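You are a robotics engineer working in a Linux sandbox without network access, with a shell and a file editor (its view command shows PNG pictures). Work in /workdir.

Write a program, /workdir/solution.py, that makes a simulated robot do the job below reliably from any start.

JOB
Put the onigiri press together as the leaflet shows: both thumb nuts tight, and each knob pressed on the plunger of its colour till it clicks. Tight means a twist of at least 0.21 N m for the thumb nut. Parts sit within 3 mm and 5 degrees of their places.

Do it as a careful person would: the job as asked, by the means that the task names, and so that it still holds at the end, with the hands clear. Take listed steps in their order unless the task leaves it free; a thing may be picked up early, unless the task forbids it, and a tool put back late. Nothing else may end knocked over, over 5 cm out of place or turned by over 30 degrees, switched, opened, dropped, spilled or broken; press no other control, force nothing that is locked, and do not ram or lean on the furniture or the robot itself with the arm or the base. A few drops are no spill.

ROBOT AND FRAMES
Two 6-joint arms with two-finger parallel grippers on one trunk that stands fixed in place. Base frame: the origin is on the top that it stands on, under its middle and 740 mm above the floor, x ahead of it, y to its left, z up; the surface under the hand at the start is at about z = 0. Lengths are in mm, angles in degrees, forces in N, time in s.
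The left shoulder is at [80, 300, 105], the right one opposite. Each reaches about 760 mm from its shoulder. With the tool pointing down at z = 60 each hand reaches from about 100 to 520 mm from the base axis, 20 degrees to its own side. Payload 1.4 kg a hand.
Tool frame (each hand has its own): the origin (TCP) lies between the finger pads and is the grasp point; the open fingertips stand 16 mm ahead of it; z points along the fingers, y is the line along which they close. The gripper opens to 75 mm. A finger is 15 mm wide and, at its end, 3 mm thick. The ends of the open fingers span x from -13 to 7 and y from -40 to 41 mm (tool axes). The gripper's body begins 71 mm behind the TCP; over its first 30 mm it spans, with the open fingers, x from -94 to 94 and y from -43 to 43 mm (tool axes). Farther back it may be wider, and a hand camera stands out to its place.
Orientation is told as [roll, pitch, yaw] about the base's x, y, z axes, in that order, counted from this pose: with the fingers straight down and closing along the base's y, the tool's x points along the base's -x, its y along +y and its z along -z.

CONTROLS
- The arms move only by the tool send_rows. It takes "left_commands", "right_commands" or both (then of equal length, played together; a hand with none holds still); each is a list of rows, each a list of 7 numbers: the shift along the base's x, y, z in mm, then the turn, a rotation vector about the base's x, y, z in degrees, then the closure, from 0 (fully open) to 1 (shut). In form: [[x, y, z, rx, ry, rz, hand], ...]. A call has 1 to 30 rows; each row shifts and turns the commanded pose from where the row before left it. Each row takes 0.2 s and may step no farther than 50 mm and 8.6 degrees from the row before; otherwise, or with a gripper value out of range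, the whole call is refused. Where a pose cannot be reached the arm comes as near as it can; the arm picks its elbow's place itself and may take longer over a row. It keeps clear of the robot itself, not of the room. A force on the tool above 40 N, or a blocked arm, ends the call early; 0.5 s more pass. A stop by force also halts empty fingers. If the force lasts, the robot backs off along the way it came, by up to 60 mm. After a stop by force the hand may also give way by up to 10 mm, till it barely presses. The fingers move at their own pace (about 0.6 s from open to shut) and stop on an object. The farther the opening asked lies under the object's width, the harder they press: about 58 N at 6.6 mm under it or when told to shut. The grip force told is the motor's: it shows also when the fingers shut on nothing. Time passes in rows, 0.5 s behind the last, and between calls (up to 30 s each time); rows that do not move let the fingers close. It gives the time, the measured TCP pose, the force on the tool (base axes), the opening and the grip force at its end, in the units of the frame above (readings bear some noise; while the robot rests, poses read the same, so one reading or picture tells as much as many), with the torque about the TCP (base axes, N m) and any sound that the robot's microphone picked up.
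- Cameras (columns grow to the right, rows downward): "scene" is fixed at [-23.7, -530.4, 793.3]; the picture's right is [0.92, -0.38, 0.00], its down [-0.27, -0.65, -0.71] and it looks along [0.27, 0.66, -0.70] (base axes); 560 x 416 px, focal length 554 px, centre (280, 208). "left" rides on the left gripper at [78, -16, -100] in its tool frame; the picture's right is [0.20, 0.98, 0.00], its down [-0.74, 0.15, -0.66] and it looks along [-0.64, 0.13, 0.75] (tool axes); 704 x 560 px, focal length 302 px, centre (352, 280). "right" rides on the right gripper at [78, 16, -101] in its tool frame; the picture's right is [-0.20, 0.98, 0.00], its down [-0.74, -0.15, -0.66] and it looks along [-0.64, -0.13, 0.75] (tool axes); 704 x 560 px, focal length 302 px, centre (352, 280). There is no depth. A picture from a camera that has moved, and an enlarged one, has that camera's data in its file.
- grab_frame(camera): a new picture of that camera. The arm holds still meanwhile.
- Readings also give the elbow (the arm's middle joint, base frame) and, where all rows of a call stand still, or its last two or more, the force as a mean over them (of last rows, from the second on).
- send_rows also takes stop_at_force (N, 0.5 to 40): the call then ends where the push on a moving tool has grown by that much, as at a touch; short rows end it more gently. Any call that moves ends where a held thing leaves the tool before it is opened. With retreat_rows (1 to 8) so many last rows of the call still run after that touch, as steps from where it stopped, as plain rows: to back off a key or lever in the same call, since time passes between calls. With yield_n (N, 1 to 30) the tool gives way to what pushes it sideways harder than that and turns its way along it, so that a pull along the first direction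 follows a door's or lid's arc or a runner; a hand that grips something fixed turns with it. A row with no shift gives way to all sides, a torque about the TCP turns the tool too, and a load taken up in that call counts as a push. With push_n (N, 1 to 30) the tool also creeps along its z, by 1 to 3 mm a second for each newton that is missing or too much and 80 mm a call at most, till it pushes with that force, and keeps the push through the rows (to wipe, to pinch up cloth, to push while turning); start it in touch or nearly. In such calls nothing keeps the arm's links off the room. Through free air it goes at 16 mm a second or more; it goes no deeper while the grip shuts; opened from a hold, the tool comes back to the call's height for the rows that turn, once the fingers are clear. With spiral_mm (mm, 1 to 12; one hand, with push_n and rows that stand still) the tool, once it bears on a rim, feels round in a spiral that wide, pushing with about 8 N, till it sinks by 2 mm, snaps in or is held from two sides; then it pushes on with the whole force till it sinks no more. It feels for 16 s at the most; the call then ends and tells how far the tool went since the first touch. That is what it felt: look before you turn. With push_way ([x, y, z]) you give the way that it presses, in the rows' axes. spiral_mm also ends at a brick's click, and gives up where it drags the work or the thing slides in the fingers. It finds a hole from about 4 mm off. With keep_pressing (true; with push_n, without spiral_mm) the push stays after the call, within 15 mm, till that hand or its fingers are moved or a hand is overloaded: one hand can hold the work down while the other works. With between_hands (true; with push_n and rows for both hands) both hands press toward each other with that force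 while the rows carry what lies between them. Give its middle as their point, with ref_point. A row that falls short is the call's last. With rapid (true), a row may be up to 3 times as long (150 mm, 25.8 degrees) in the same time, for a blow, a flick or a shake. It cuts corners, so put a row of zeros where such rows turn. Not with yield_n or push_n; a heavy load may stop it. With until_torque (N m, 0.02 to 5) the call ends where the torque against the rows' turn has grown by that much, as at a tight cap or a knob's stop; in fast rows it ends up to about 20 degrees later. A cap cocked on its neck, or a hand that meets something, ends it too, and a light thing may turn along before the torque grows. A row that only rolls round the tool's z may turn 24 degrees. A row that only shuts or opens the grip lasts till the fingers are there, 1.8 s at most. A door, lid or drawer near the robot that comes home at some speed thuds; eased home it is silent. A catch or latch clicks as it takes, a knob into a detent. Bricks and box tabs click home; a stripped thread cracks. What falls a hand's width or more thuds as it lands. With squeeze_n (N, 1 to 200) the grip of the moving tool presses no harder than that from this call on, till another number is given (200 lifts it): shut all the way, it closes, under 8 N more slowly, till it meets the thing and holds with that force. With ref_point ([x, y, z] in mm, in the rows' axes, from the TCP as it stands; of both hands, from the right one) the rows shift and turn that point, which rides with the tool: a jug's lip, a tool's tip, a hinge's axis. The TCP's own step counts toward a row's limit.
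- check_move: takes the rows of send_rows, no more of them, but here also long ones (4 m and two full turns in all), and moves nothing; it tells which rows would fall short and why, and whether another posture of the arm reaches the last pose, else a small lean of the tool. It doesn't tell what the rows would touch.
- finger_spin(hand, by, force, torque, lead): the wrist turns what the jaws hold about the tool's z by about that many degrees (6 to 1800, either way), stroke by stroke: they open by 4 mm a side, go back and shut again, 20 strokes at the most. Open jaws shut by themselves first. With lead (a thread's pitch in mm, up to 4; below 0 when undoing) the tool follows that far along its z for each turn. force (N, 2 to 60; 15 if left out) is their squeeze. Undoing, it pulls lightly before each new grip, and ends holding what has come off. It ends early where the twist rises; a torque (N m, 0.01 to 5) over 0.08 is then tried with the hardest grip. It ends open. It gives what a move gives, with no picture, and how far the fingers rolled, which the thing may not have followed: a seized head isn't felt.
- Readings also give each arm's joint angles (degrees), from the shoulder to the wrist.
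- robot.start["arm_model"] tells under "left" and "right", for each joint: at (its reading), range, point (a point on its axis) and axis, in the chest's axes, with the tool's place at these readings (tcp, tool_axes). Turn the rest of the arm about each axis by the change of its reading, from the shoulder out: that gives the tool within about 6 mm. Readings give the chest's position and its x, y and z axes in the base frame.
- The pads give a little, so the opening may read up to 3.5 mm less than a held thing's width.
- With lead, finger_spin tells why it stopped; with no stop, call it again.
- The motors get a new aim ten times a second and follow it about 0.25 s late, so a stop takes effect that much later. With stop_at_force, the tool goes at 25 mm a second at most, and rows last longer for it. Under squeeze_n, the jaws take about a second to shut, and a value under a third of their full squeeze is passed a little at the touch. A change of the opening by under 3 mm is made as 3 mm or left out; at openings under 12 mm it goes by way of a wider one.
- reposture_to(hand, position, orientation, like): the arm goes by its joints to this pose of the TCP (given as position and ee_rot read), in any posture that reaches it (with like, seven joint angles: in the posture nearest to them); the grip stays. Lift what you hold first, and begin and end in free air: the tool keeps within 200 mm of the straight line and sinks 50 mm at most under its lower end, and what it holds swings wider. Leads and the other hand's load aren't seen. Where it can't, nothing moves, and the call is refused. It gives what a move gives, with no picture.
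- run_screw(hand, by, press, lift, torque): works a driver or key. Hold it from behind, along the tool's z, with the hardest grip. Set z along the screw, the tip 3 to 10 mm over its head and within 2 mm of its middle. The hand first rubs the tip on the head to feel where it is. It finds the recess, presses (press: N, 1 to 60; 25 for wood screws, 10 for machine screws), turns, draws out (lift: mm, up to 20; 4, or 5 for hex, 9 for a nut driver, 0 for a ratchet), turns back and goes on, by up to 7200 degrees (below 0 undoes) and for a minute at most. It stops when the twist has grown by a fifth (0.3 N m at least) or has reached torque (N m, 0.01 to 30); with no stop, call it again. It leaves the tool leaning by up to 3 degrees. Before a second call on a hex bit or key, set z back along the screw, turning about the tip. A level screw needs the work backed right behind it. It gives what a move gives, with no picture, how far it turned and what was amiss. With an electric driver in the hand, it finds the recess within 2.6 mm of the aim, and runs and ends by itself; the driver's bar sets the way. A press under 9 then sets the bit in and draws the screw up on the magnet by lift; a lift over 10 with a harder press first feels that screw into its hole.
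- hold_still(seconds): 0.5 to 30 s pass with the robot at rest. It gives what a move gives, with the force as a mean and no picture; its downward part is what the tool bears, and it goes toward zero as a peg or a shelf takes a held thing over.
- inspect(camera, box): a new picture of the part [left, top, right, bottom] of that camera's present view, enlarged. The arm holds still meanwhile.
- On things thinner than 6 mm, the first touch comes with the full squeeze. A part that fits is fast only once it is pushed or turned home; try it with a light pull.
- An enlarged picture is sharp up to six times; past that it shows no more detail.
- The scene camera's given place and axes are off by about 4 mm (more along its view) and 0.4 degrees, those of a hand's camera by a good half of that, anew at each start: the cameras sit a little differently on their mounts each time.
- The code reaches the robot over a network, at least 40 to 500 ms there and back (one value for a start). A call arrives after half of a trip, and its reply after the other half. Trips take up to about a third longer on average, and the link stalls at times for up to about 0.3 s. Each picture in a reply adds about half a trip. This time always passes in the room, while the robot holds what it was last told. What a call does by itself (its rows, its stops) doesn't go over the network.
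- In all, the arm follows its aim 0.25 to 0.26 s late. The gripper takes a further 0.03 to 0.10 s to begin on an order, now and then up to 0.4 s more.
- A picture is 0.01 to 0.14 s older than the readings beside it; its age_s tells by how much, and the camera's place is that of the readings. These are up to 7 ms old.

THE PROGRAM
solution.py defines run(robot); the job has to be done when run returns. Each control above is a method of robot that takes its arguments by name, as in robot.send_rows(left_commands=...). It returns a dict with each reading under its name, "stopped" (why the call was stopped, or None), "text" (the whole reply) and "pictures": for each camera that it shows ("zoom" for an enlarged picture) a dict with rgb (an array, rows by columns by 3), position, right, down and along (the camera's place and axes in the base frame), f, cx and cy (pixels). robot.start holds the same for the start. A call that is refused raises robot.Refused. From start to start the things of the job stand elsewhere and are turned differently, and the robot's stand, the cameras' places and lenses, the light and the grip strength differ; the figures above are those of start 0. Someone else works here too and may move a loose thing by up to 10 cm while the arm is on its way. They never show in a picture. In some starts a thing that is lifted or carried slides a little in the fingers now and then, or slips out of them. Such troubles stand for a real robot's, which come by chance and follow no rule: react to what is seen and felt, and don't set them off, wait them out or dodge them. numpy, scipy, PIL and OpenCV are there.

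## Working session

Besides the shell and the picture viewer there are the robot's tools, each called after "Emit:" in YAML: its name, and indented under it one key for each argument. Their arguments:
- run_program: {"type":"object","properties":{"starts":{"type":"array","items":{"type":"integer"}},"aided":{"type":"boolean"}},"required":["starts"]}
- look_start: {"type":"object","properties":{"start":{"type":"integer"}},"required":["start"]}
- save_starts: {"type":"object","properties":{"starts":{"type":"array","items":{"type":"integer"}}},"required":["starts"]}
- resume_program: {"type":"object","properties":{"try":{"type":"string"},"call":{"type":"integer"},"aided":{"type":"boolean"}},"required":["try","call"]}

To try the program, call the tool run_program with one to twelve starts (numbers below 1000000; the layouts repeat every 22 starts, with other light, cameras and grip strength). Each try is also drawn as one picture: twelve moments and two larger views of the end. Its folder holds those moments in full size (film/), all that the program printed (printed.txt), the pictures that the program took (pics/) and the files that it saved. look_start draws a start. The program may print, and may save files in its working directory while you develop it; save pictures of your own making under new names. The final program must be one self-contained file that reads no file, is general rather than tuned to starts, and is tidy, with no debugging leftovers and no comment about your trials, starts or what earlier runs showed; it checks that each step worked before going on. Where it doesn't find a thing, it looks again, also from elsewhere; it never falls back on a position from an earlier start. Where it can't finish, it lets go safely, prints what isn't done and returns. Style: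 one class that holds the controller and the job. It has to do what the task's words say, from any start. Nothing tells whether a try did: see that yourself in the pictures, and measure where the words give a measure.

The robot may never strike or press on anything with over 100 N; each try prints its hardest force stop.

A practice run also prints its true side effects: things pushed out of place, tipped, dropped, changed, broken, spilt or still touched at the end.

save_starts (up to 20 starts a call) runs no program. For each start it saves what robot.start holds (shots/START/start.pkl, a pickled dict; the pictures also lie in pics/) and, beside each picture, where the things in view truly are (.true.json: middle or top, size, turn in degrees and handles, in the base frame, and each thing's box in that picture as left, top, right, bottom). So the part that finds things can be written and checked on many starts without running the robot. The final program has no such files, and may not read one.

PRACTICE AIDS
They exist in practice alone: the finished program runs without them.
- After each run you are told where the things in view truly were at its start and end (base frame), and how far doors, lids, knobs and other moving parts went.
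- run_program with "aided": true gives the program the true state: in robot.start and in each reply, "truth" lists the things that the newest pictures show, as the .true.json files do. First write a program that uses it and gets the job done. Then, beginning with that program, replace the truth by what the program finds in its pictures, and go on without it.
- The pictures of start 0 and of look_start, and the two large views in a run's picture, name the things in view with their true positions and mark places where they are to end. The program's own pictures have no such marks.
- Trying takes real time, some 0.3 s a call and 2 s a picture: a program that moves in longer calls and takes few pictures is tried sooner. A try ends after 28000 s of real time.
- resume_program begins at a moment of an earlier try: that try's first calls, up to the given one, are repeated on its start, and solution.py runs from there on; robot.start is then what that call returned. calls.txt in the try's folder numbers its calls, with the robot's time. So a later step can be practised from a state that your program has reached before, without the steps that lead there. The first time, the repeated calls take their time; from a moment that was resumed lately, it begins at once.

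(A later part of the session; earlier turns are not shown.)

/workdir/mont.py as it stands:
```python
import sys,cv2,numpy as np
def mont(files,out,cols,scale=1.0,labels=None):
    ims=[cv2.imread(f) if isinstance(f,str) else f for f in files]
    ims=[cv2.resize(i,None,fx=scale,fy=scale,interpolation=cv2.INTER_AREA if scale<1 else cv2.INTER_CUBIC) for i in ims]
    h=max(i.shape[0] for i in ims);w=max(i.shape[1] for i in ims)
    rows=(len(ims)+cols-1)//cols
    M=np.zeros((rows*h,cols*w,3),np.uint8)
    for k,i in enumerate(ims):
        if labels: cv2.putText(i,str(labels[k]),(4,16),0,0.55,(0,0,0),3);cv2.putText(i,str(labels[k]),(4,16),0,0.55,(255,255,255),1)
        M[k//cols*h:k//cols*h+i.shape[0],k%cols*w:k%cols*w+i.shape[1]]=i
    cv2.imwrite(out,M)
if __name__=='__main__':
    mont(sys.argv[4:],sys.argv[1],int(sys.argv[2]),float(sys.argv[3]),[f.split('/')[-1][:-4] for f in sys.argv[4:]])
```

View /workdir/v/a.png

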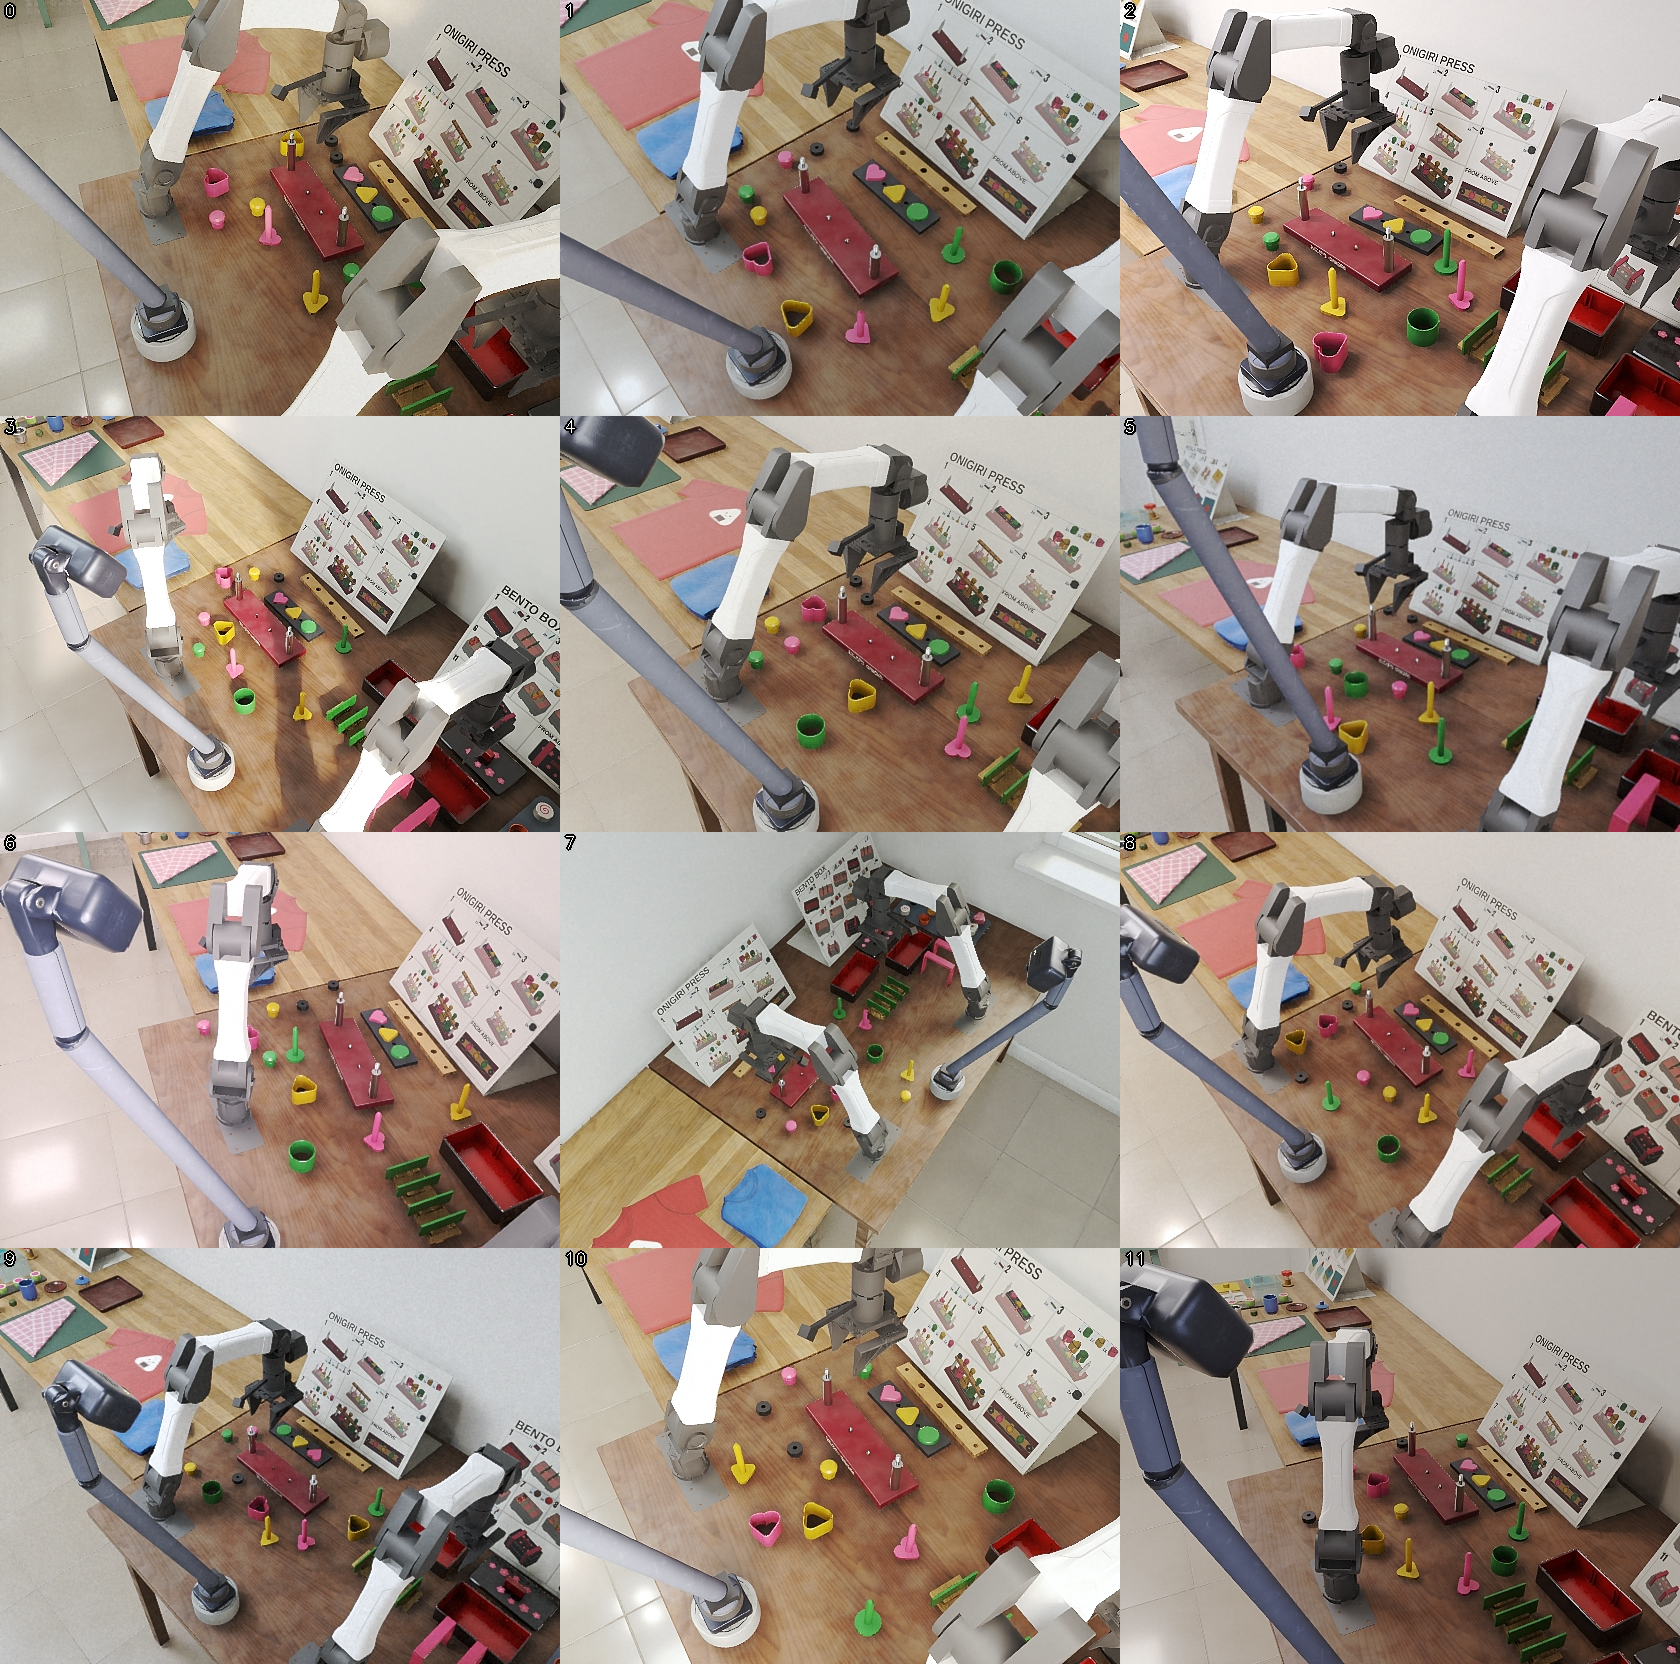

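View /workdir/v/b.png

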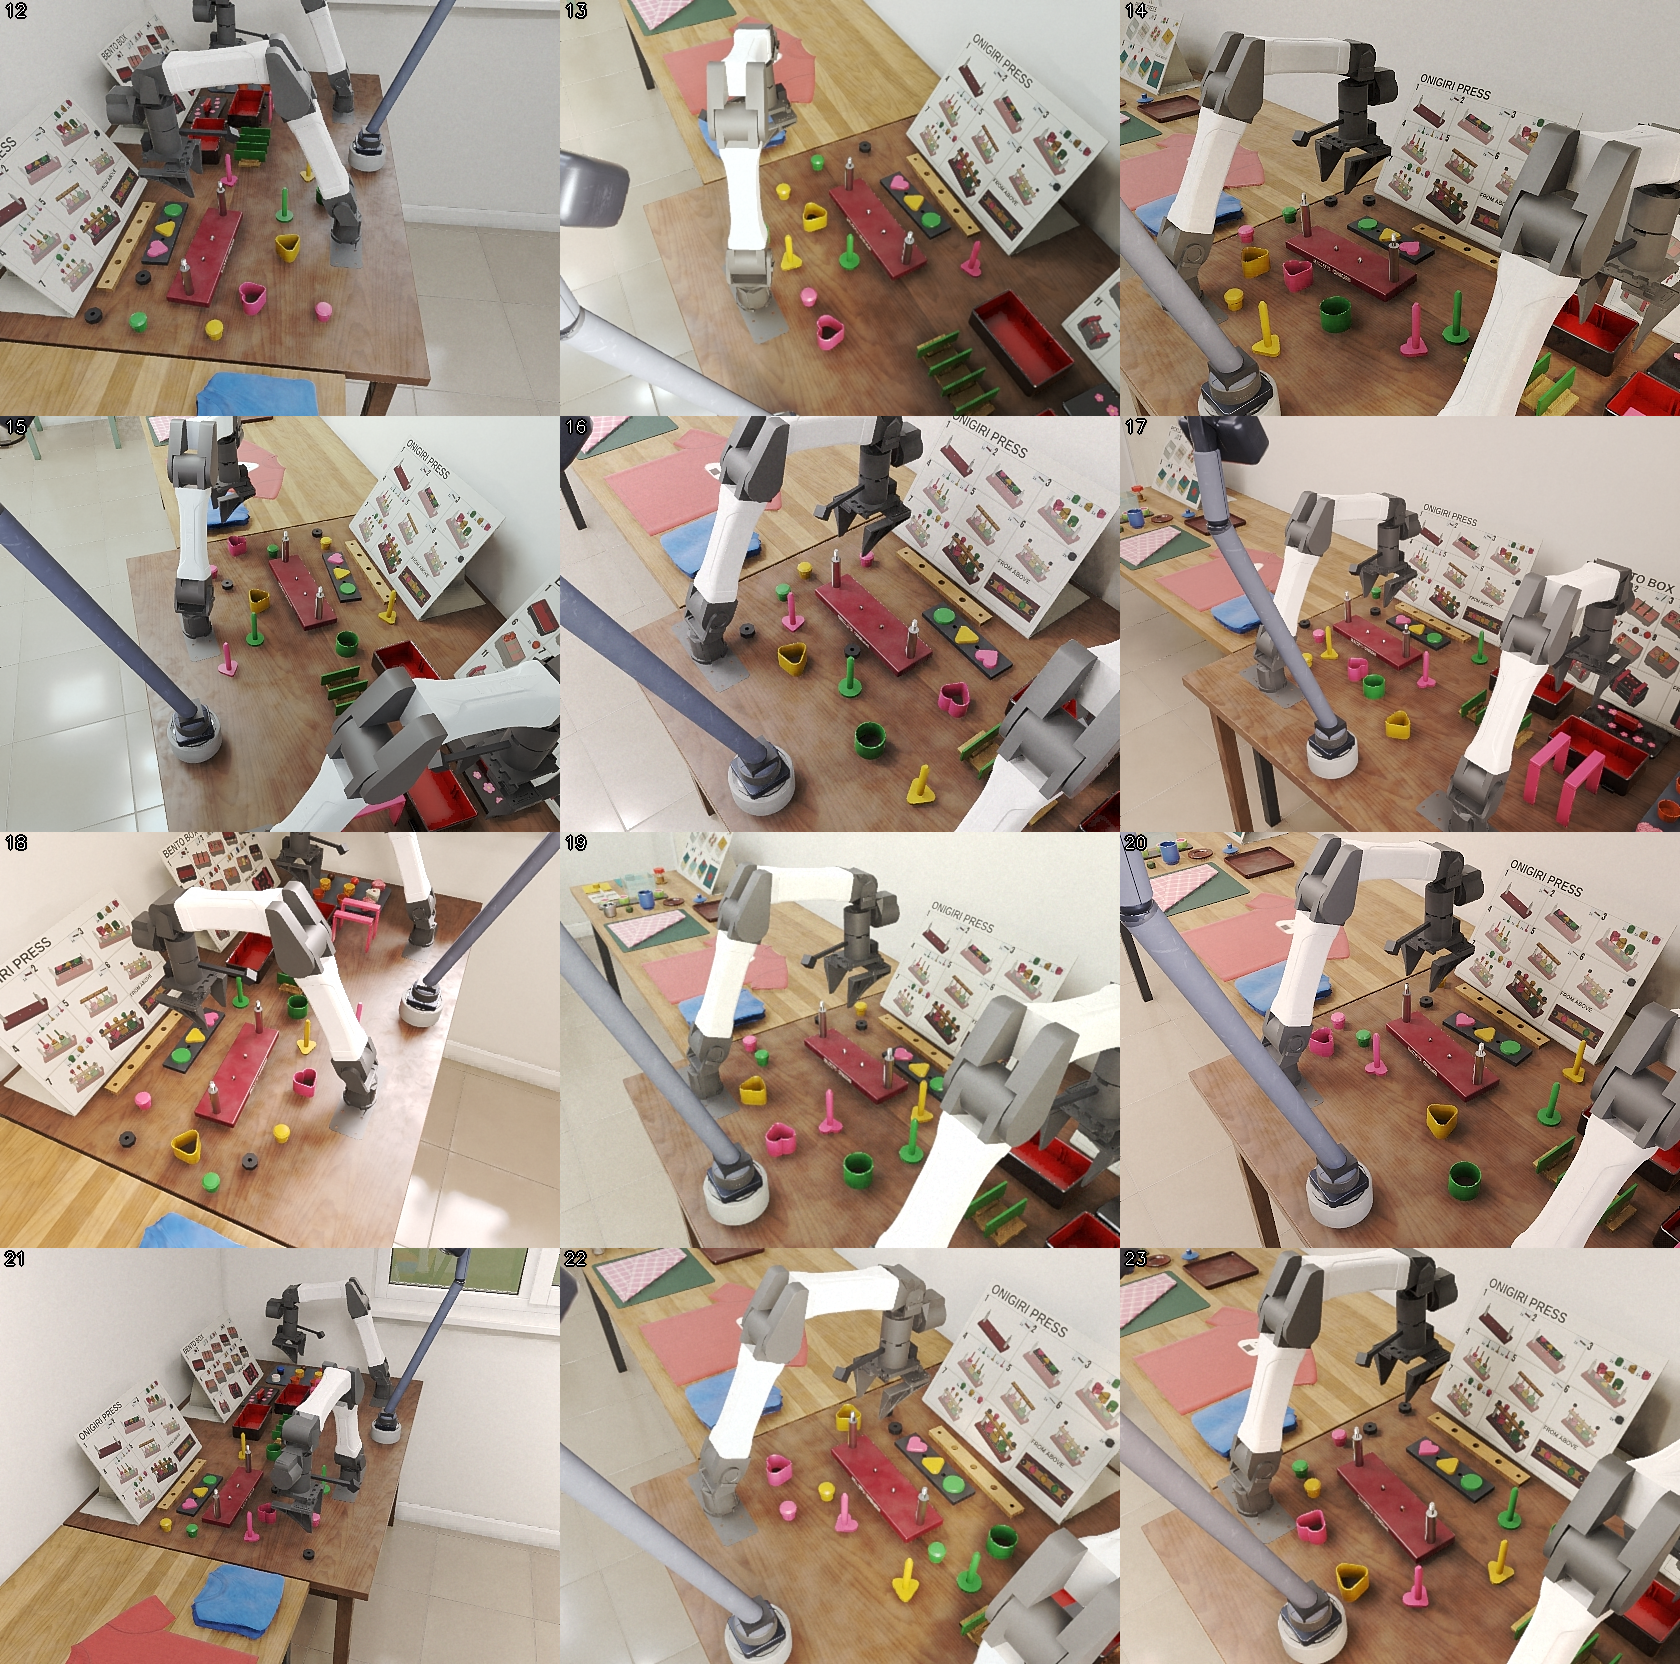

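```bash
cd /workdir; cat > tab.py <<'E'
import json,pickle,numpy as np,collections
D=collections.defaultdict(list)
for s in range(24):
    T={}
    for c in ['scene','left','right']:
        th=json.load(open(f'shots/{s}/pics/000_{c}.true.json'))['things']
    for t in th:
        D[t['name']].append((s,t['centre'],t['yaw'],t['size']))
for n,v in D.items():
    print(n,v[0][3],' '.join(f"{s}:({c[0]:.0f},{c[1]:.0f},{y:.0f})" for s,c,y,_ in v))
for s in range(24):
    d=pickle.load(open(f'shots/{s}/start.pkl','rb'))
    print(s,d['left_position'],d['left_ee_rot'],d['right_position'],d['chest position'],d['pictures']['scene']['position'],d['pictures']['scene']['f'],d['pictures']['left']['f'],d['pictures']['left']['position'],d['pictures']['left']['along'],d['pictures']['left']['rgb'].shape)
E
python3 tab.py
cat > solution.py <<'E'
import cv2, numpy as np
def run(robot):
    p=robot.start['pictures']['scene']
    def proj(P):
        d=np.array(P)-p['position']; z=d@p['along']
        return p['cx']+p['f']*(d@p['right'])/z, p['cy']+p['f']*(d@p['down'])/z
    for i,b in enumerate([[330,10,560,240],[330,10,450,130],[400,30,520,150],[440,60,560,180],[330,80,450,200],[400,110,520,230],[200,140,350,290],[280,150,380,250]]):
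        r=robot.inspect(camera='scene',box=b)
        print(r['pictures']['zoom']['rgb'].shape)
    print(r['text'])
E
```

```text
onigiri press base [268.0, 86.0, 114.0] 0:(350,170,-90) 1:(256,129,-94) 2:(283,172,-90) 3:(326,270,-91) 4:(349,174,-87) 5:(364,183,-90) 6:(357,344,-97) 7:(367,207,-91) 8:(357,134,-91) 9:(350,170,-90) 10:(350,170,-90) 11:(360,513,-89) 12:(356,397,85) 13:(358,347,-87) 14:(336,186,-85) 15:(338,345,-88) 16:(350,170,-90) 17:(356,252,-92) 18:(317,346,-86) 19:(360,195,-87) 20:(345,168,-93) 21:(367,483,-91) 22:(350,170,-90) 23:(256,129,-94)
mould plate [196.0, 56.0, 17.0] 0:(466,161,-90) 1:(404,135,-88) 2:(395,146,-84) 3:(420,260,-89) 4:(453,175,-91) 5:(465,170,-88) 6:(469,393,-93) 7:(467,215,-87) 8:(457,142,-89) 9:(474,230,90) 10:(472,182,-87) 11:(467,475,-88) 12:(468,338,-88) 13:(468,369,-85) 14:(450,195,92) 15:(460,371,-98) 16:(473,30,88) 17:(475,213,-92) 18:(457,300,92) 19:(467,95,-89) 20:(461,152,-82) 21:(467,501,-92) 22:(466,161,-90) 23:(404,135,-88)
heart ring [53.0, 49.0, 36.0] 0:(191,306,64) 1:(110,169,117) 2:(94,-11,75) 3:(345,483,91) 4:(324,363,136) 5:(187,376,123) 6:(150,489,-68) 7:(247,211,-47) 8:(251,294,-176) 9:(232,127,-118) 10:(117,97,-21) 11:(233,554,-172) 12:(241,511,-64) 13:(158,155,66) 14:(230,202,-55) 15:(224,569,-33) 16:(353,-65,103) 17:(229,188,175) 18:(169,326,-129) 19:(115,70,164) 20:(168,334,-120) 21:(243,537,-7) 22:(191,306,64) 23:(110,169,117)
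heart plunger [44.0, 40.0, 90.0] 0:(236,131,-85) 1:(163,-55,8) 2:(323,-74,-158) 3:(185,194,-44) 4:(307,-76,130) 5:(105,135,74) 6:(298,132,-120) 7:(325,-35,144) 8:(446,-40,6) 9:(255,-14,172) 10:(305,-56,21) 11:(280,212,-177) 12:(359,140,-152) 13:(482,170,-121) 14:(261,-68,14) 15:(102,150,8) 16:(225,259,-34) 17:(323,43,148) 18:(124,121,-87) 19:(217,62,156) 20:(223,214,128) 21:(261,635,150) 22:(236,131,-85) 23:(163,-55,8)
triangle ring [53.0, 49.0, 36.0] 0:(384,364,90) 1:(93,37,11) 2:(152,191,71) 3:(232,308,-101) 4:(238,109,103) 5:(101,58,153) 6:(216,292,-127) 7:(243,314,28) 8:(160,286,168) 9:(370,-75,-19) 10:(201,65,-121) 11:(158,382,-144) 12:(191,369,-107) 13:(249,419,-123) 14:(200,300,-2) 15:(225,331,-99) 16:(171,172,160) 17:(151,-31,62) 18:(316,556,56) 19:(135,214,-161) 20:(222,18,137) 21:(210,329,101) 22:(384,364,90) 23:(93,37,11)
triangle plunger [45.0, 41.0, 90.0] 0:(257,-39,-96) 1:(296,-105,114) 2:(169,66,-72) 3:(246,1,-25) 4:(477,-70,78) 5:(253,5,-172) 6:(499,134,-119) 7:(113,41,-55) 8:(280,-75,101) 9:(194,50,98) 10:(140,232,-89) 11:(197,291,-38) 12:(160,92,-121) 13:(153,343,114) 14:(104,95,-60) 15:(509,187,177) 16:(191,-160,-149) 17:(234,291,-167) 18:(217,218,-105) 19:(380,-15,-137) 20:(522,-37,-89) 21:(416,265,108) 22:(257,-39,-96) 23:(296,-105,114)
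round ring [50.0, 50.0, 36.0] 0:(449,-56,137) 1:(429,-131,81) 2:(223,-79,-136) 3:(151,97,-132) 4:(123,103,-118) 5:(212,185,-95) 6:(148,140,-59) 7:(232,43,-149) 8:(159,-95,-132) 9:(182,249,-72) 10:(495,-57,-170) 11:(372,227,-85) 12:(108,181,23) 13:(118,428,26) 14:(214,69,46) 15:(372,129,-56) 16:(179,-43,35) 17:(209,103,155) 18:(275,119,-81) 19:(190,-70,151) 20:(169,-99,126) 21:(327,237,83) 22:(449,-56,137) 23:(429,-131,81)
round plunger [42.0, 42.0, 90.0] 0:(353,-85,124) 1:(398,-35,71) 2:(373,-2,-19) 3:(455,94,-86) 4:(376,-38,-1) 5:(186,-77,-74) 6:(240,410,170) 7:(416,-22,173) 8:(130,89,-65) 9:(454,-69,-78) 10:(180,-124,-56) 11:(449,293,-163) 12:(205,257,-118) 13:(267,293,-167) 14:(327,-91,92) 15:(181,220,118) 16:(222,69,-122) 17:(489,9,3) 18:(418,146,142) 19:(298,-81,80) 20:(392,-82,-90) 21:(127,367,99) 22:(353,-85,124) 23:(398,-35,71)
guide bar [264.0, 32.0, 11.0] 0:(532,115,-92) 1:(489,144,91) 2:(473,80,-91) 3:(527,230,-95) 4:(520,177,-88) 5:(534,145,-89) 6:(540,370,-91) 7:(534,220,-89) 8:(527,91,-87) 9:(540,170,-91) 10:(540,170,-91) 11:(540,470,-91) 12:(539,381,-91) 13:(540,370,-91) 14:(527,54,-87) 15:(540,370,-91) 16:(540,170,-91) 17:(540,220,-91) 18:(540,370,-91) 19:(535,188,-91) 20:(541,192,-91) 21:(540,470,-91) 22:(532,115,-92) 23:(489,144,91)
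pink knob [31.0, 31.0, 30.0] 0:(158,206,-42) 1:(282,338,60) 2:(378,398,65) 3:(212,381,165) 4:(223,302,-164) 5:(266,109,69) 6:(69,564,20) 7:(289,389,-176) 8:(229,97,28) 9:(401,346,42) 10:(320,394,74) 11:(198,637,158) 12:(107,528,-21) 13:(153,244,-94) 14:(245,398,-24) 15:(136,482,4) 16:(456,319,78) 17:(260,372,-93) 18:(460,499,90) 19:(201,385,-27) 20:(237,377,-72) 21:(112,525,33) 22:(158,206,-42) 23:(282,338,60)
yellow knob [31.0, 31.0, 30.0] 0:(243,209,163) 1:(160,252,-112) 2:(227,375,119) 3:(420,447,8) 4:(225,378,53) 5:(375,359,-156) 6:(244,568,-159) 7:(76,111,20) 8:(250,21,-48) 9:(190,352,-21) 10:(271,149,-168) 11:(248,446,-29) 12:(301,588,-136) 13:(216,522,95) 14:(117,223,12) 15:(470,507,94) 16:(325,366,55) 17:(167,306,55) 18:(171,456,29) 19:(506,373,-125) 20:(514,365,-102) 21:(493,670,62) 22:(243,209,163) 23:(160,252,-112)
green knob [31.0, 31.0, 30.0] 0:(338,-13,94) 1:(170,311,162) 2:(194,280,102) 3:(145,297,121) 4:(143,314,90) 5:(229,274,94) 6:(179,410,-150) 8:(391,360,-5) 9:(341,384,-35) 10:(463,328,-14) 11:(505,641,178) 12:(443,586,-123) 13:(325,574,155) 14:(354,404,-78) 15:(317,519,8) 16:(252,337,-51) 17:(536,443,172) 18:(245,598,167) 19:(199,318,-169) 20:(246,295,-98) 21:(414,670,-129) 22:(338,-13,94) 23:(170,311,162)
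thumb nut [31.0, 31.0, 18.0] 0:(462,291,-92) 0:(478,348,67) 1:(351,325,0) 1:(454,333,32) 2:(474,397,18) 2:(413,333,-44) 3:(470,396,-95) 4:(460,386,-101) 4:(439,321,119) 5:(509,396,-7) 5:(519,315,105) 6:(425,611,-179) 6:(320,563,-126) 7:(387,407,-104) 7:(165,279,60) 8:(112,192,39) 8:(337,324,133) 9:(263,244,-122) 9:(526,392,99) 10:(241,224,-148) 10:(236,345,118) 11:(60,514,-156) 11:(361,696,90) 12:(534,579,3) 12:(472,480,86) 13:(150,580,-143) 13:(452,575,44) 14:(525,341,-110) 14:(461,400,-83) 15:(163,423,-162) 15:(466,567,-28) 16:(273,130,-93) 16:(140,291,-178) 17:(461,367,-148) 17:(274,454,17) 18:(201,531,-135) 18:(438,584,-136) 19:(394,389,132) 19:(465,312,-144) 20:(435,320,83) 21:(258,420,-171) 21:(91,660,164) 22:(462,291,-92) 22:(478,348,67) 23:(351,325,0) 23:(454,333,32)
green divider [4.0, 87.0, 33.0] 0:(320,-275,-90) 0:(320,-235,-90) 1:(270,-285,-90) 2:(270,-275,-90) 4:(320,-275,-90) 4:(320,-235,-90) 5:(320,-275,-90) 5:(320,-235,-90) 7:(320,-225,-90) 7:(320,-185,-90) 8:(320,-285,-90) 9:(320,-275,-90) 9:(320,-235,-90) 10:(320,-275,-90) 10:(320,-235,-90) 14:(320,-275,-90) 14:(320,-235,-90) 16:(320,-275,-90) 16:(320,-235,-90) 17:(320,-225,-90) 19:(320,-275,-90) 19:(320,-235,-90) 20:(320,-275,-90) 20:(320,-235,-90) 22:(320,-275,-90) 22:(320,-235,-90) 23:(270,-285,-90)
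upper bento tier [174.0, 96.0, 51.0] 1:(405,-265,-87) 2:(405,-215,-87) 8:(455,-265,-87) 20:(455,-215,-87) 23:(405,-265,-87)
folded blue t-shirt [180.0, 199.0, 20.0] 3:(205,659,-89) 3:(211,665,-91) 6:(205,759,-89) 13:(205,759,-89) 15:(205,759,-89)
bento box [174.0, 108.0, 45.0] 3:(370,-325,-90) 6:(370,-225,-90) 7:(370,-375,-90) 11:(370,-125,-90) 12:(370,-225,-90) 13:(370,-225,-90) 15:(370,-225,-90) 17:(370,-375,-90) 18:(370,-225,-90) 21:(370,-125,-90)
bento lid [174.0, 96.0, 39.0] 11:(500,-125,-92) 12:(500,-225,-92) 18:(500,-225,-92) 21:(500,-125,-92)
0 [397.7, 296.4, 110.3] [-0.3, 1.3, -0.1] [397.5, -297.2, 118.6] [0.1, 0.0, 105.1] [ -23.7 -530.4  793.3] 554.0 301.7 [321.8 280.7 212.1] [ 0.6267  0.1285 -0.7686] (560, 704, 3)
1 [397.1, 296.5, 118.0] [-0.3, 1.5, -0.1] [394.0, -297.0, 126.1] [-0.1, 0.2, 105.0] [-101.3 -357.5  896.4] 571.5 301.7 [321.4 280.6 220.1] [ 0.6232  0.1306 -0.771 ] (560, 704, 3)
2 [397.4, 296.7, 125.2] [-0.2, 1.3, 0.1] [397.4, -296.4, 125.3] [0.0, -0.1, 105.0] [-261.6 -488.   672.5] 571.5 301.7 [321.6 281.  227.3] [ 0.626   0.13   -0.7689] (560, 704, 3)
3 [188.5, 629.4, 110.1] [1.1, -0.1, 0.2] [397.3, -297.0, 119.1] [-0.1, -0.0, 105.1] [-242.2 -563.4 1140.3] 571.5 301.7 [110.1 611.1 210.1] [ 0.6448  0.1494 -0.7495] (560, 704, 3)
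4 [397.8, 296.3, 101.8] [-0.3, 1.2, 0.0] [396.6, -296.7, 118.6] [-0.1, -0.0, 105.1] [-216.4 -404.4  836.6] 571.5 301.7 [321.6 280.7 203.8] [ 0.6257  0.1299 -0.7692] (560, 704, 3)
5 [397.4, 296.4, 109.7] [-0.2, 1.2, 0.0] [397.4, -296.6, 117.7] [-0.0, -0.1, 105.0] [-348.1 -521.7  651.7] 514.4 301.7 [321.5 280.6 211.6] [ 0.627   0.1279 -0.7684] (560, 704, 3)
6 [188.9, 626.2, 108.5] [0.3, -0.1, 0.2] [397.7, -296.1, 118.1] [0.1, 0.1, 105.0] [-111.8 -444.7  915.8] 571.5 301.7 [110.2 609.3 208.5] [ 0.6442  0.1392 -0.7521] (560, 704, 3)
7 [396.9, 296.4, 106.2] [-0.2, 1.4, 0.0] [398.9, -296.5, 116.8] [0.1, 0.0, 105.0] [-224.7  868.6 1529.8] 571.5 301.7 [321.4 280.6 208.4] [ 0.6235  0.1301 -0.771 ] (560, 704, 3)
8 [398.9, 296.4, 107.2] [-0.2, 0.9, 0.0] [398.0, -296.7, 119.9] [0.1, -0.1, 105.0] [-212.  -608.3 1120.7] 571.5 301.7 [322.2 280.7 208.8] [ 0.6315  0.1306 -0.7643] (560, 704, 3)
9 [397.0, 296.7, 109.4] [-0.2, 1.5, 0.0] [397.8, -296.2, 117.4] [0.0, 0.1, 105.1] [-309.7 -564.7 1136. ] 571.5 301.7 [321.  280.7 211.6] [ 0.6235  0.1311 -0.7707] (560, 704, 3)
10 [396.8, 296.5, 114.0] [-0.2, 1.6, 0.0] [395.4, -297.2, 122.4] [-0.1, -0.0, 105.1] [ -16.4 -363.9  867.9] 566.0 301.7 [320.8 280.5 215.8] [ 0.6232  0.1312 -0.771 ] (560, 704, 3)
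11 [188.8, 627.7, 108.6] [0.6, -0.2, 0.3] [398.2, -296.7, 118.3] [-0.1, 0.0, 105.0] [-134.3 -432.2  825.9] 571.5 301.7 [110.2 610.3 208.3] [ 0.6462  0.1445 -0.7495] (560, 704, 3)
12 [397.0, 296.9, 127.1] [-0.2, 1.6, 0.0] [394.4, -296.5, 120.6] [-0.1, -0.0, 104.8] [ 143.5 1022.5  698.2] 433.1 301.7 [321.2 281.1 229.5] [ 0.6224  0.129  -0.7721] (560, 704, 3)
13 [188.1, 627.8, 107.8] [1.1, -0.5, 0.4] [398.2, -296.8, 117.0] [-0.1, 0.1, 104.9] [ -70.1 -313.9  969. ] 571.5 301.7 [109.3 608.9 207.2] [ 0.6483  0.1529 -0.7459] (560, 704, 3)
14 [398.8, 296.5, 118.4] [-0.3, 1.1, 0.0] [397.5, -296.3, 104.4] [-0.0, 0.2, 104.9] [-223.9 -537.6  611.6] 571.5 301.7 [322.2 280.8 220. ] [ 0.6281  0.1285 -0.7675] (560, 704, 3)
15 [188.5, 627.2, 111.8] [0.6, -0.3, 0.2] [395.1, -297.2, 120.6] [0.1, -0.0, 105.0] [   5.  -533.   832.5] 486.6 301.7 [109.9 609.6 211.3] [ 0.646   0.1444 -0.7496] (560, 704, 3)
16 [397.4, 296.2, 110.0] [-0.3, 1.3, 0.0] [396.8, -296.9, 118.4] [0.2, -0.1, 105.1] [-159.5 -406.3  838.1] 571.5 301.7 [321.2 280.2 211.6] [ 0.6244  0.1287 -0.7704] (560, 704, 3)
17 [397.5, 296.5, 109.5] [-0.2, 1.3, 0.0] [397.3, -296.8, 118.4] [0.1, -0.2, 105.1] [-511.1 -691.4  832.7] 571.5 301.7 [321.7 280.7 212. ] [ 0.6261  0.1298 -0.7689] (560, 704, 3)
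18 [397.1, 296.5, 110.0] [-0.3, 1.3, 0.0] [397.2, -296.3, 118.2] [0.1, 0.0, 105.1] [-11.2 874.2 793.9] 457.1 301.7 [321.4 280.6 211.7] [ 0.6245  0.1303 -0.77  ] (560, 704, 3)
19 [393.7, 297.0, 127.1] [-0.2, 2.4, 0.0] [397.4, -296.4, 125.6] [-0.1, -0.0, 104.9] [-164.6 -560.   687.5] 514.1 301.7 [319.6 280.8 230.8] [ 0.6111  0.1307 -0.7807] (560, 704, 3)
20 [396.0, 296.6, 106.0] [-0.3, 1.6, 0.0] [398.2, -296.5, 116.2] [0.0, 0.0, 105.0] [-249.3 -480.4  767.6] 571.5 301.7 [320.6 280.6 208.5] [ 0.6209  0.1323 -0.7726] (560, 704, 3)
21 [84.9, 642.2, 127.2] [0.4, 0.3, 0.3] [399.1, -296.9, 126.0] [0.2, 0.1, 105.0] [-173.8 1712.2 1027.2] 571.5 301.7 [  7.4 624.9 227.6] [ 0.637   0.1434 -0.7574] (560, 704, 3)
22 [397.4, 296.2, 109.9] [-0.3, 1.3, -0.1] [396.9, -296.9, 118.3] [-0.1, 0.0, 105.1] [-100.9 -417.7  844.3] 571.5 301.7 [321.7 280.9 212.1] [ 0.6266  0.1274 -0.7689] (560, 704, 3)
23 [396.9, 296.5, 118.0] [-0.3, 1.5, -0.1] [394.2, -296.8, 126.1] [0.1, -0.0, 105.0] [-181.9 -439.5  799.4] 571.5 301.7 [321.8 281.1 220.2] [ 0.624   0.1287 -0.7708] (560, 704, 3)
```

Emit:
run_program:
  starts: [1]

```text
start 1: the program ran to its end; ended at 1 s after 8 calls; force stops 0; side effects: none; picture: runs/003_start1/film.png
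truly, at the start (base frame, mm): onigiri press base middle [256.0, 129.0, 57.0], turned -94.0 degrees; mould plate middle [404.0, 135.0, 9.0], turned -88.0 degrees; heart ring middle [110.0, 169.0, 18.0], turned 117.0 degrees; heart plunger middle [163.0, -55.0, 45.0], turned 8.0 degrees; triangle ring middle [93.0, 37.0, 18.0], turned 11.0 degrees; triangle plunger middle [296.0, -105.0, 45.0], turned 114.0 degrees; round ring middle [429.0, -131.0, 18.0], turned 81.0 degrees; round plunger middle [398.0, -35.0, 45.0], turned 71.0 degrees; guide bar middle [489.0, 144.0, 6.0], turned 91.0 degrees; pink knob middle [282.0, 338.0, 15.0], turned 60.0 degrees; yellow knob middle [160.0, 252.0, 15.0], turned -112.0 degrees; green knob middle [170.0, 311.0, 15.0], turned 162.0 degrees; thumb nut middle [351.0, 325.0, 9.0], turned 0.0 degrees; thumb nut middle [454.0, 333.0, 9.0], turned 32.0 degrees; upper bento tier middle [405.0, -265.0, 26.0], turned -87.0 degrees; green divider middle [270.0, -285.0, 25.0], turned -90.0 degrees
truly, at the end (base frame, mm): onigiri press base middle [256.0, 129.0, 57.0], turned -94.0 degrees; mould plate middle [404.0, 135.0, 9.0], turned -88.0 degrees; heart ring middle [110.0, 169.0, 18.0], turned 117.0 degrees; heart plunger middle [163.0, -55.0, 45.0], turned 8.0 degrees; triangle ring middle [93.0, 37.0, 18.0], turned 11.0 degrees; triangle plunger middle [296.0, -105.0, 45.0], turned 114.0 degrees; round ring middle [429.0, -131.0, 18.0], turned 81.0 degrees; round plunger middle [398.0, -35.0, 45.0], turned 71.0 degrees; guide bar middle [489.0, 144.0, 6.0], turned 91.0 degrees; pink knob middle [282.0, 338.0, 15.0], turned 60.0 degrees; yellow knob middle [160.0, 252.0, 15.0], turned -112.0 degrees; green knob middle [170.0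, 311.0, 15.0], turned 162.0 degrees; thumb nut middle [351.0, 325.0, 9.0], turned 0.0 degrees; thumb nut middle [454.0, 333.0, 9.0], turned 32.0 degrees; upper bento tier middle [405.0, -265.0, 26.0], turned -87.0 degrees; green divider middle [270.0, -285.0, 25.0], turned -90.0 degrees
(416, 560, 3)
(416, 560, 3)
(416, 560, 3)
(416, 560, 3)
(416, 560, 3)
(416, 560, 3)
(416, 560, 3)
(416, 560, 3)
4.16 times; it has an f, cx and cy of its own
```

```bash
cd /workdir; ls -R runs | head -50; cat runs/003_start1/calls.txt; python3 mont.py v/a.png 3 1.15 runs/003_start1/pics/00[1-8]*.png
```

```text
runs:
003_start1

runs/003_start1:
calls.txt
film
film.png
pics
printed.txt
solution.py

runs/003_start1/film:
00_0s.png
01_0s.png
02_0s.png
03_0s.png
04_0s.png
05_0s.png
06_1s.png
07_1s.png
08_1s.png
09_1s.png
10_1s.png
11_1s.png

runs/003_start1/pics:
000_left.json
000_left.png
000_right.json
000_right.png
000_scene.json
000_scene.png
001_zoom.json
001_zoom.png
002_zoom.json
002_zoom.png
003_zoom.json
003_zoom.png
004_zoom.json
004_zoom.png
005_zoom.json
005_zoom.png
006_zoom.json
006_zoom.png
007_zoom.json
007_zoom.png
008_zoom.json
008_zoom.png
1 0.1 s inspect
2 0.2 s inspect
3 0.3 s inspect
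4 0.4 s inspect
5 0.5 s inspect
6 0.6 s inspect
7 0.7 s inspect
8 0.8 s inspect
```

View /workdir/v/a.png

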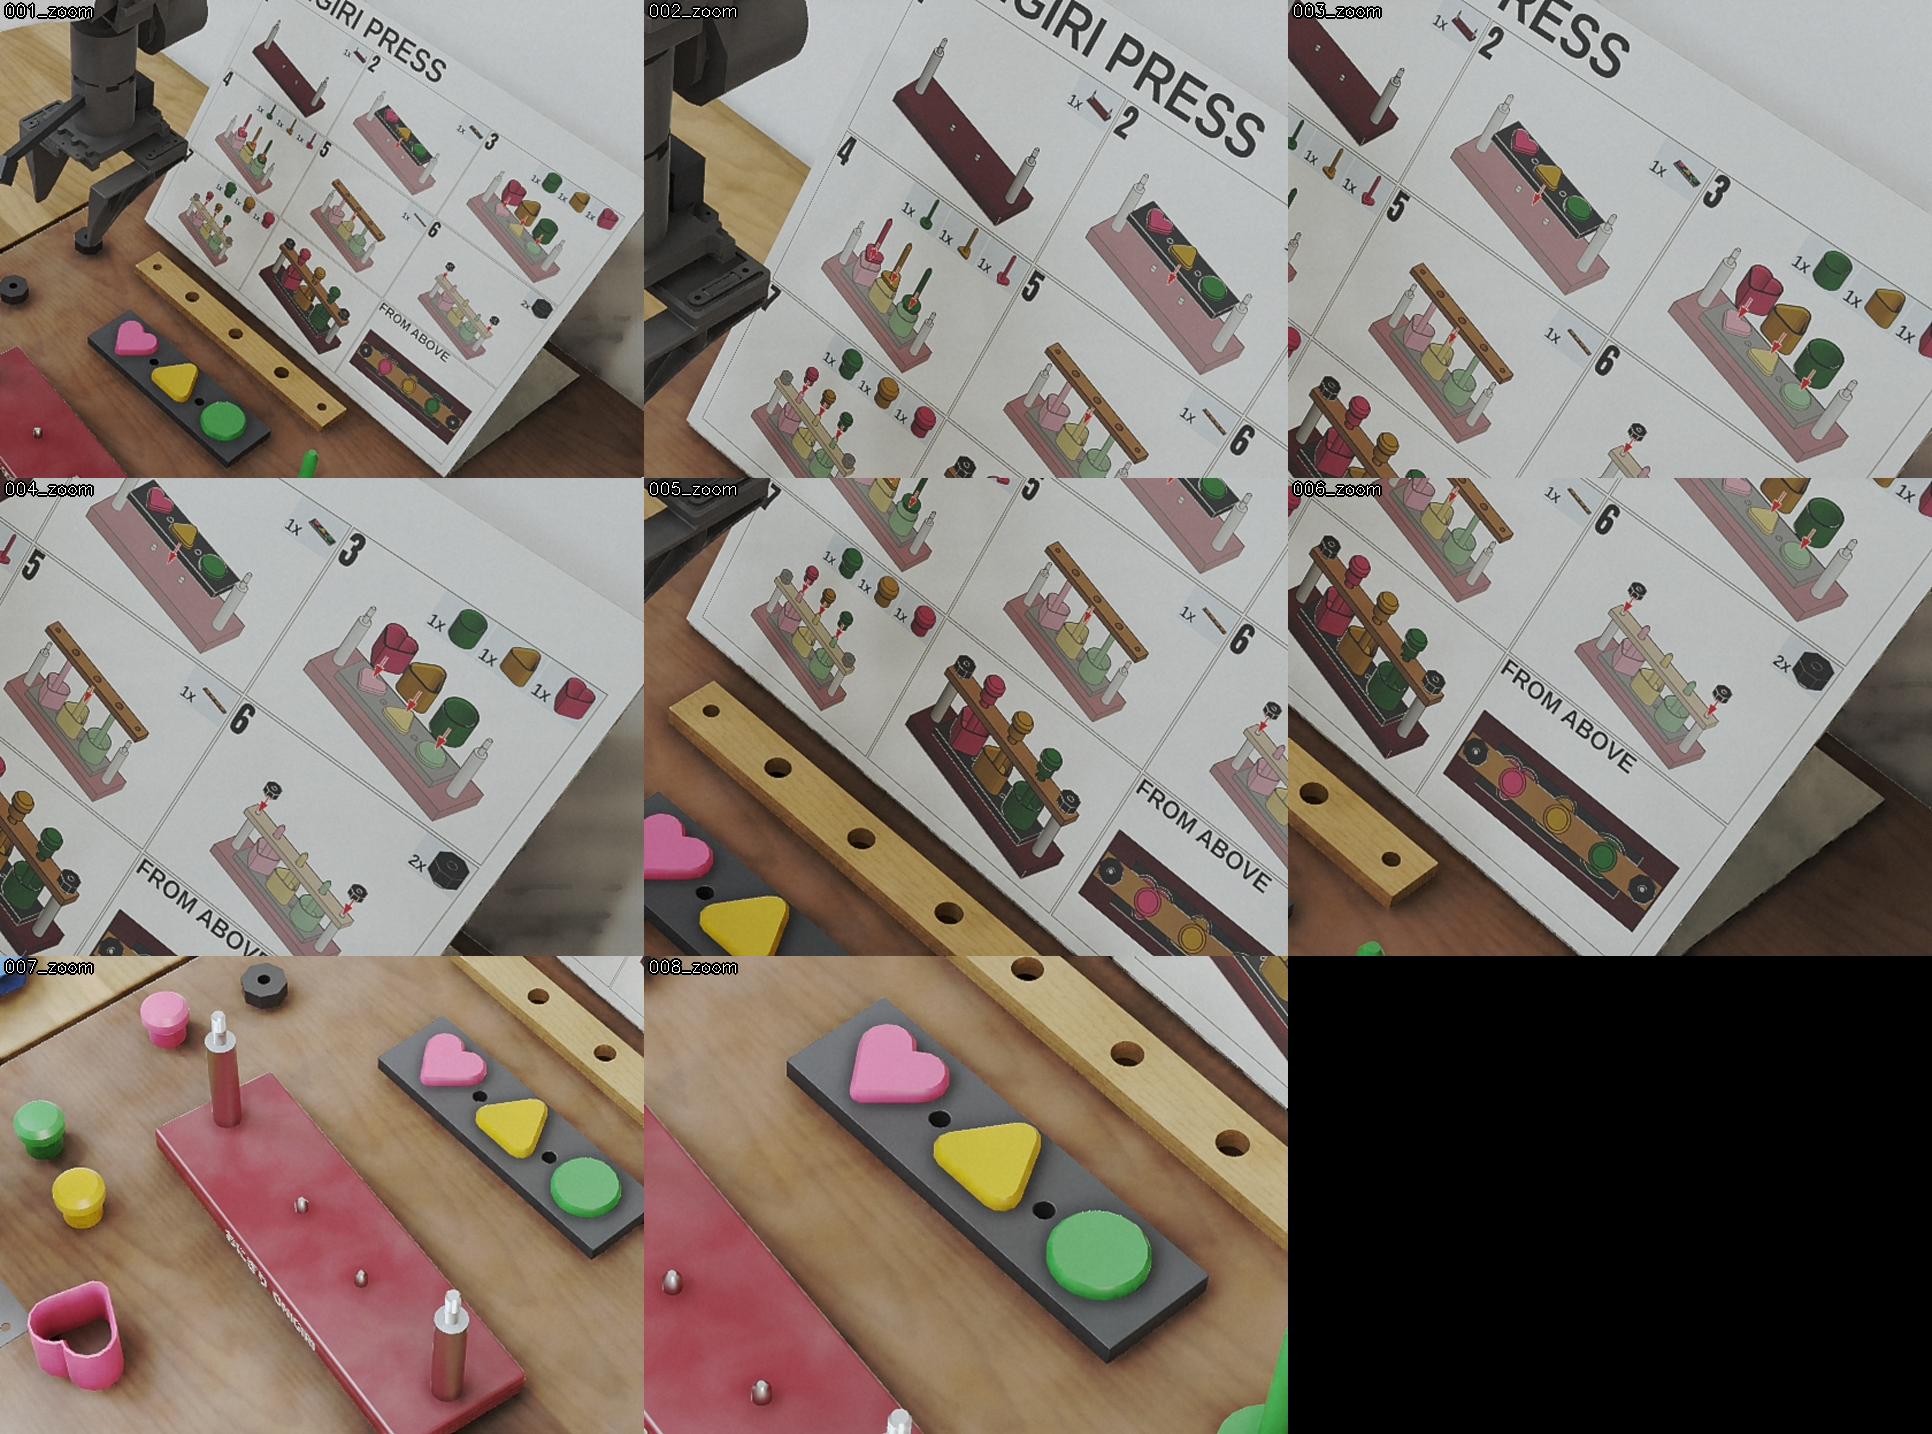

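Emit:
look_start:
  start: 1

```text
time_s: 0.0
left_position: [397.1, 296.5, 118.0]
left_ee_rot: [-0.3, 1.5, -0.1]
left_contact_force: [0.1, -0.8, -0.6]
left_torque: [0.0, 0.0, -0.01]
left_opening: 75.0
left_grasp_force: 0.1
left_joint angles: [0.4, 26.0, 0.0, 74.5, 81.1, 89.7, 0.4]
left_elbow: [196.1, 298.9, 342.0]
right_position: [394.0, -297.0, 126.1]
right_ee_rot: [0.3, 1.8, -0.1]
right_contact_force: [1.8, -0.7, 0.2]
right_torque: [0.03, -0.02, 0.0]
right_opening: 75.0
right_grasp_force: 0.1
right_joint angles: [0.3, 25.6, 0.0, 73.2, 83.0, 89.7, 0.5]
right_elbow: [193.9, -299.0, 343.0]
chest position: [-0.1, 0.2, 105.0]
chest axes: [[1.0, 0.0, 0.0], [0.0, 1.0, 0.0], [0.0, 0.0, 1.0]]
pictures: runs/004_start1/pics/000_scene.png, runs/004_start1/pics/000_right.png, runs/004_start1/pics/000_left.png
```

Emit:
look_start:
  start: 12

```text
time_s: 0.0
left_position: [397.0, 296.9, 127.1]
left_ee_rot: [-0.2, 1.6, 0.0]
left_contact_force: [-0.5, -0.8, 0.2]
left_torque: [0.0, 0.03, -0.01]
left_opening: 74.9
left_grasp_force: 0.0
left_joint angles: [0.4, 26.2, 0.0, 72.1, 83.3, 89.8, 0.3]
left_elbow: [196.0, 299.1, 342.0]
right_position: [394.4, -296.5, 120.6]
right_ee_rot: [0.3, 2.1, -0.1]
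right_contact_force: [0.7, 0.3, 0.9]
right_torque: [0.01, 0.02, 0.02]
right_opening: 74.9
right_grasp_force: 0.1
right_joint angles: [0.4, 25.9, 0.0, 74.0, 82.1, 89.7, 0.5]
right_elbow: [194.9, -298.9, 341.9]
chest position: [-0.1, -0.0, 104.8]
chest axes: [[1.0, 0.0, 0.0], [0.0, 1.0, 0.0], [0.0, 0.0, 1.0]]
pictures: runs/005_start12/pics/000_scene.png, runs/005_start12/pics/000_right.png, runs/005_start12/pics/000_left.png
```

Emit:
look_start:
  start: 9

```text
time_s: 0.0
left_position: [397.0, 296.7, 109.4]
left_ee_rot: [-0.2, 1.5, 0.0]
left_contact_force: [0.5, -0.8, -0.4]
left_torque: [0.0, 0.02, 0.03]
left_opening: 75.1
left_grasp_force: 0.1
left_joint angles: [0.4, 25.8, 0.0, 76.7, 79.0, 89.8, 0.4]
left_elbow: [194.9, 299.1, 343.0]
right_position: [397.8, -296.2, 117.4]
right_ee_rot: [0.4, 2.0, 0.1]
right_contact_force: [-0.4, 1.3, -0.1]
right_torque: [0.01, 0.02, 0.02]
right_opening: 75.1
right_grasp_force: 0.0
right_joint angles: [0.4, 26.6, 0.0, 73.8, 81.6, 89.6, 0.3]
right_elbow: [198.0, -299.1, 341.0]
chest position: [0.0, 0.1, 105.1]
chest axes: [[1.0, 0.0, 0.0], [0.0, 1.0, 0.0], [0.0, 0.0, 1.0]]
pictures: runs/006_start9/pics/000_scene.png, runs/006_start9/pics/000_right.png, runs/006_start9/pics/000_left.png
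```

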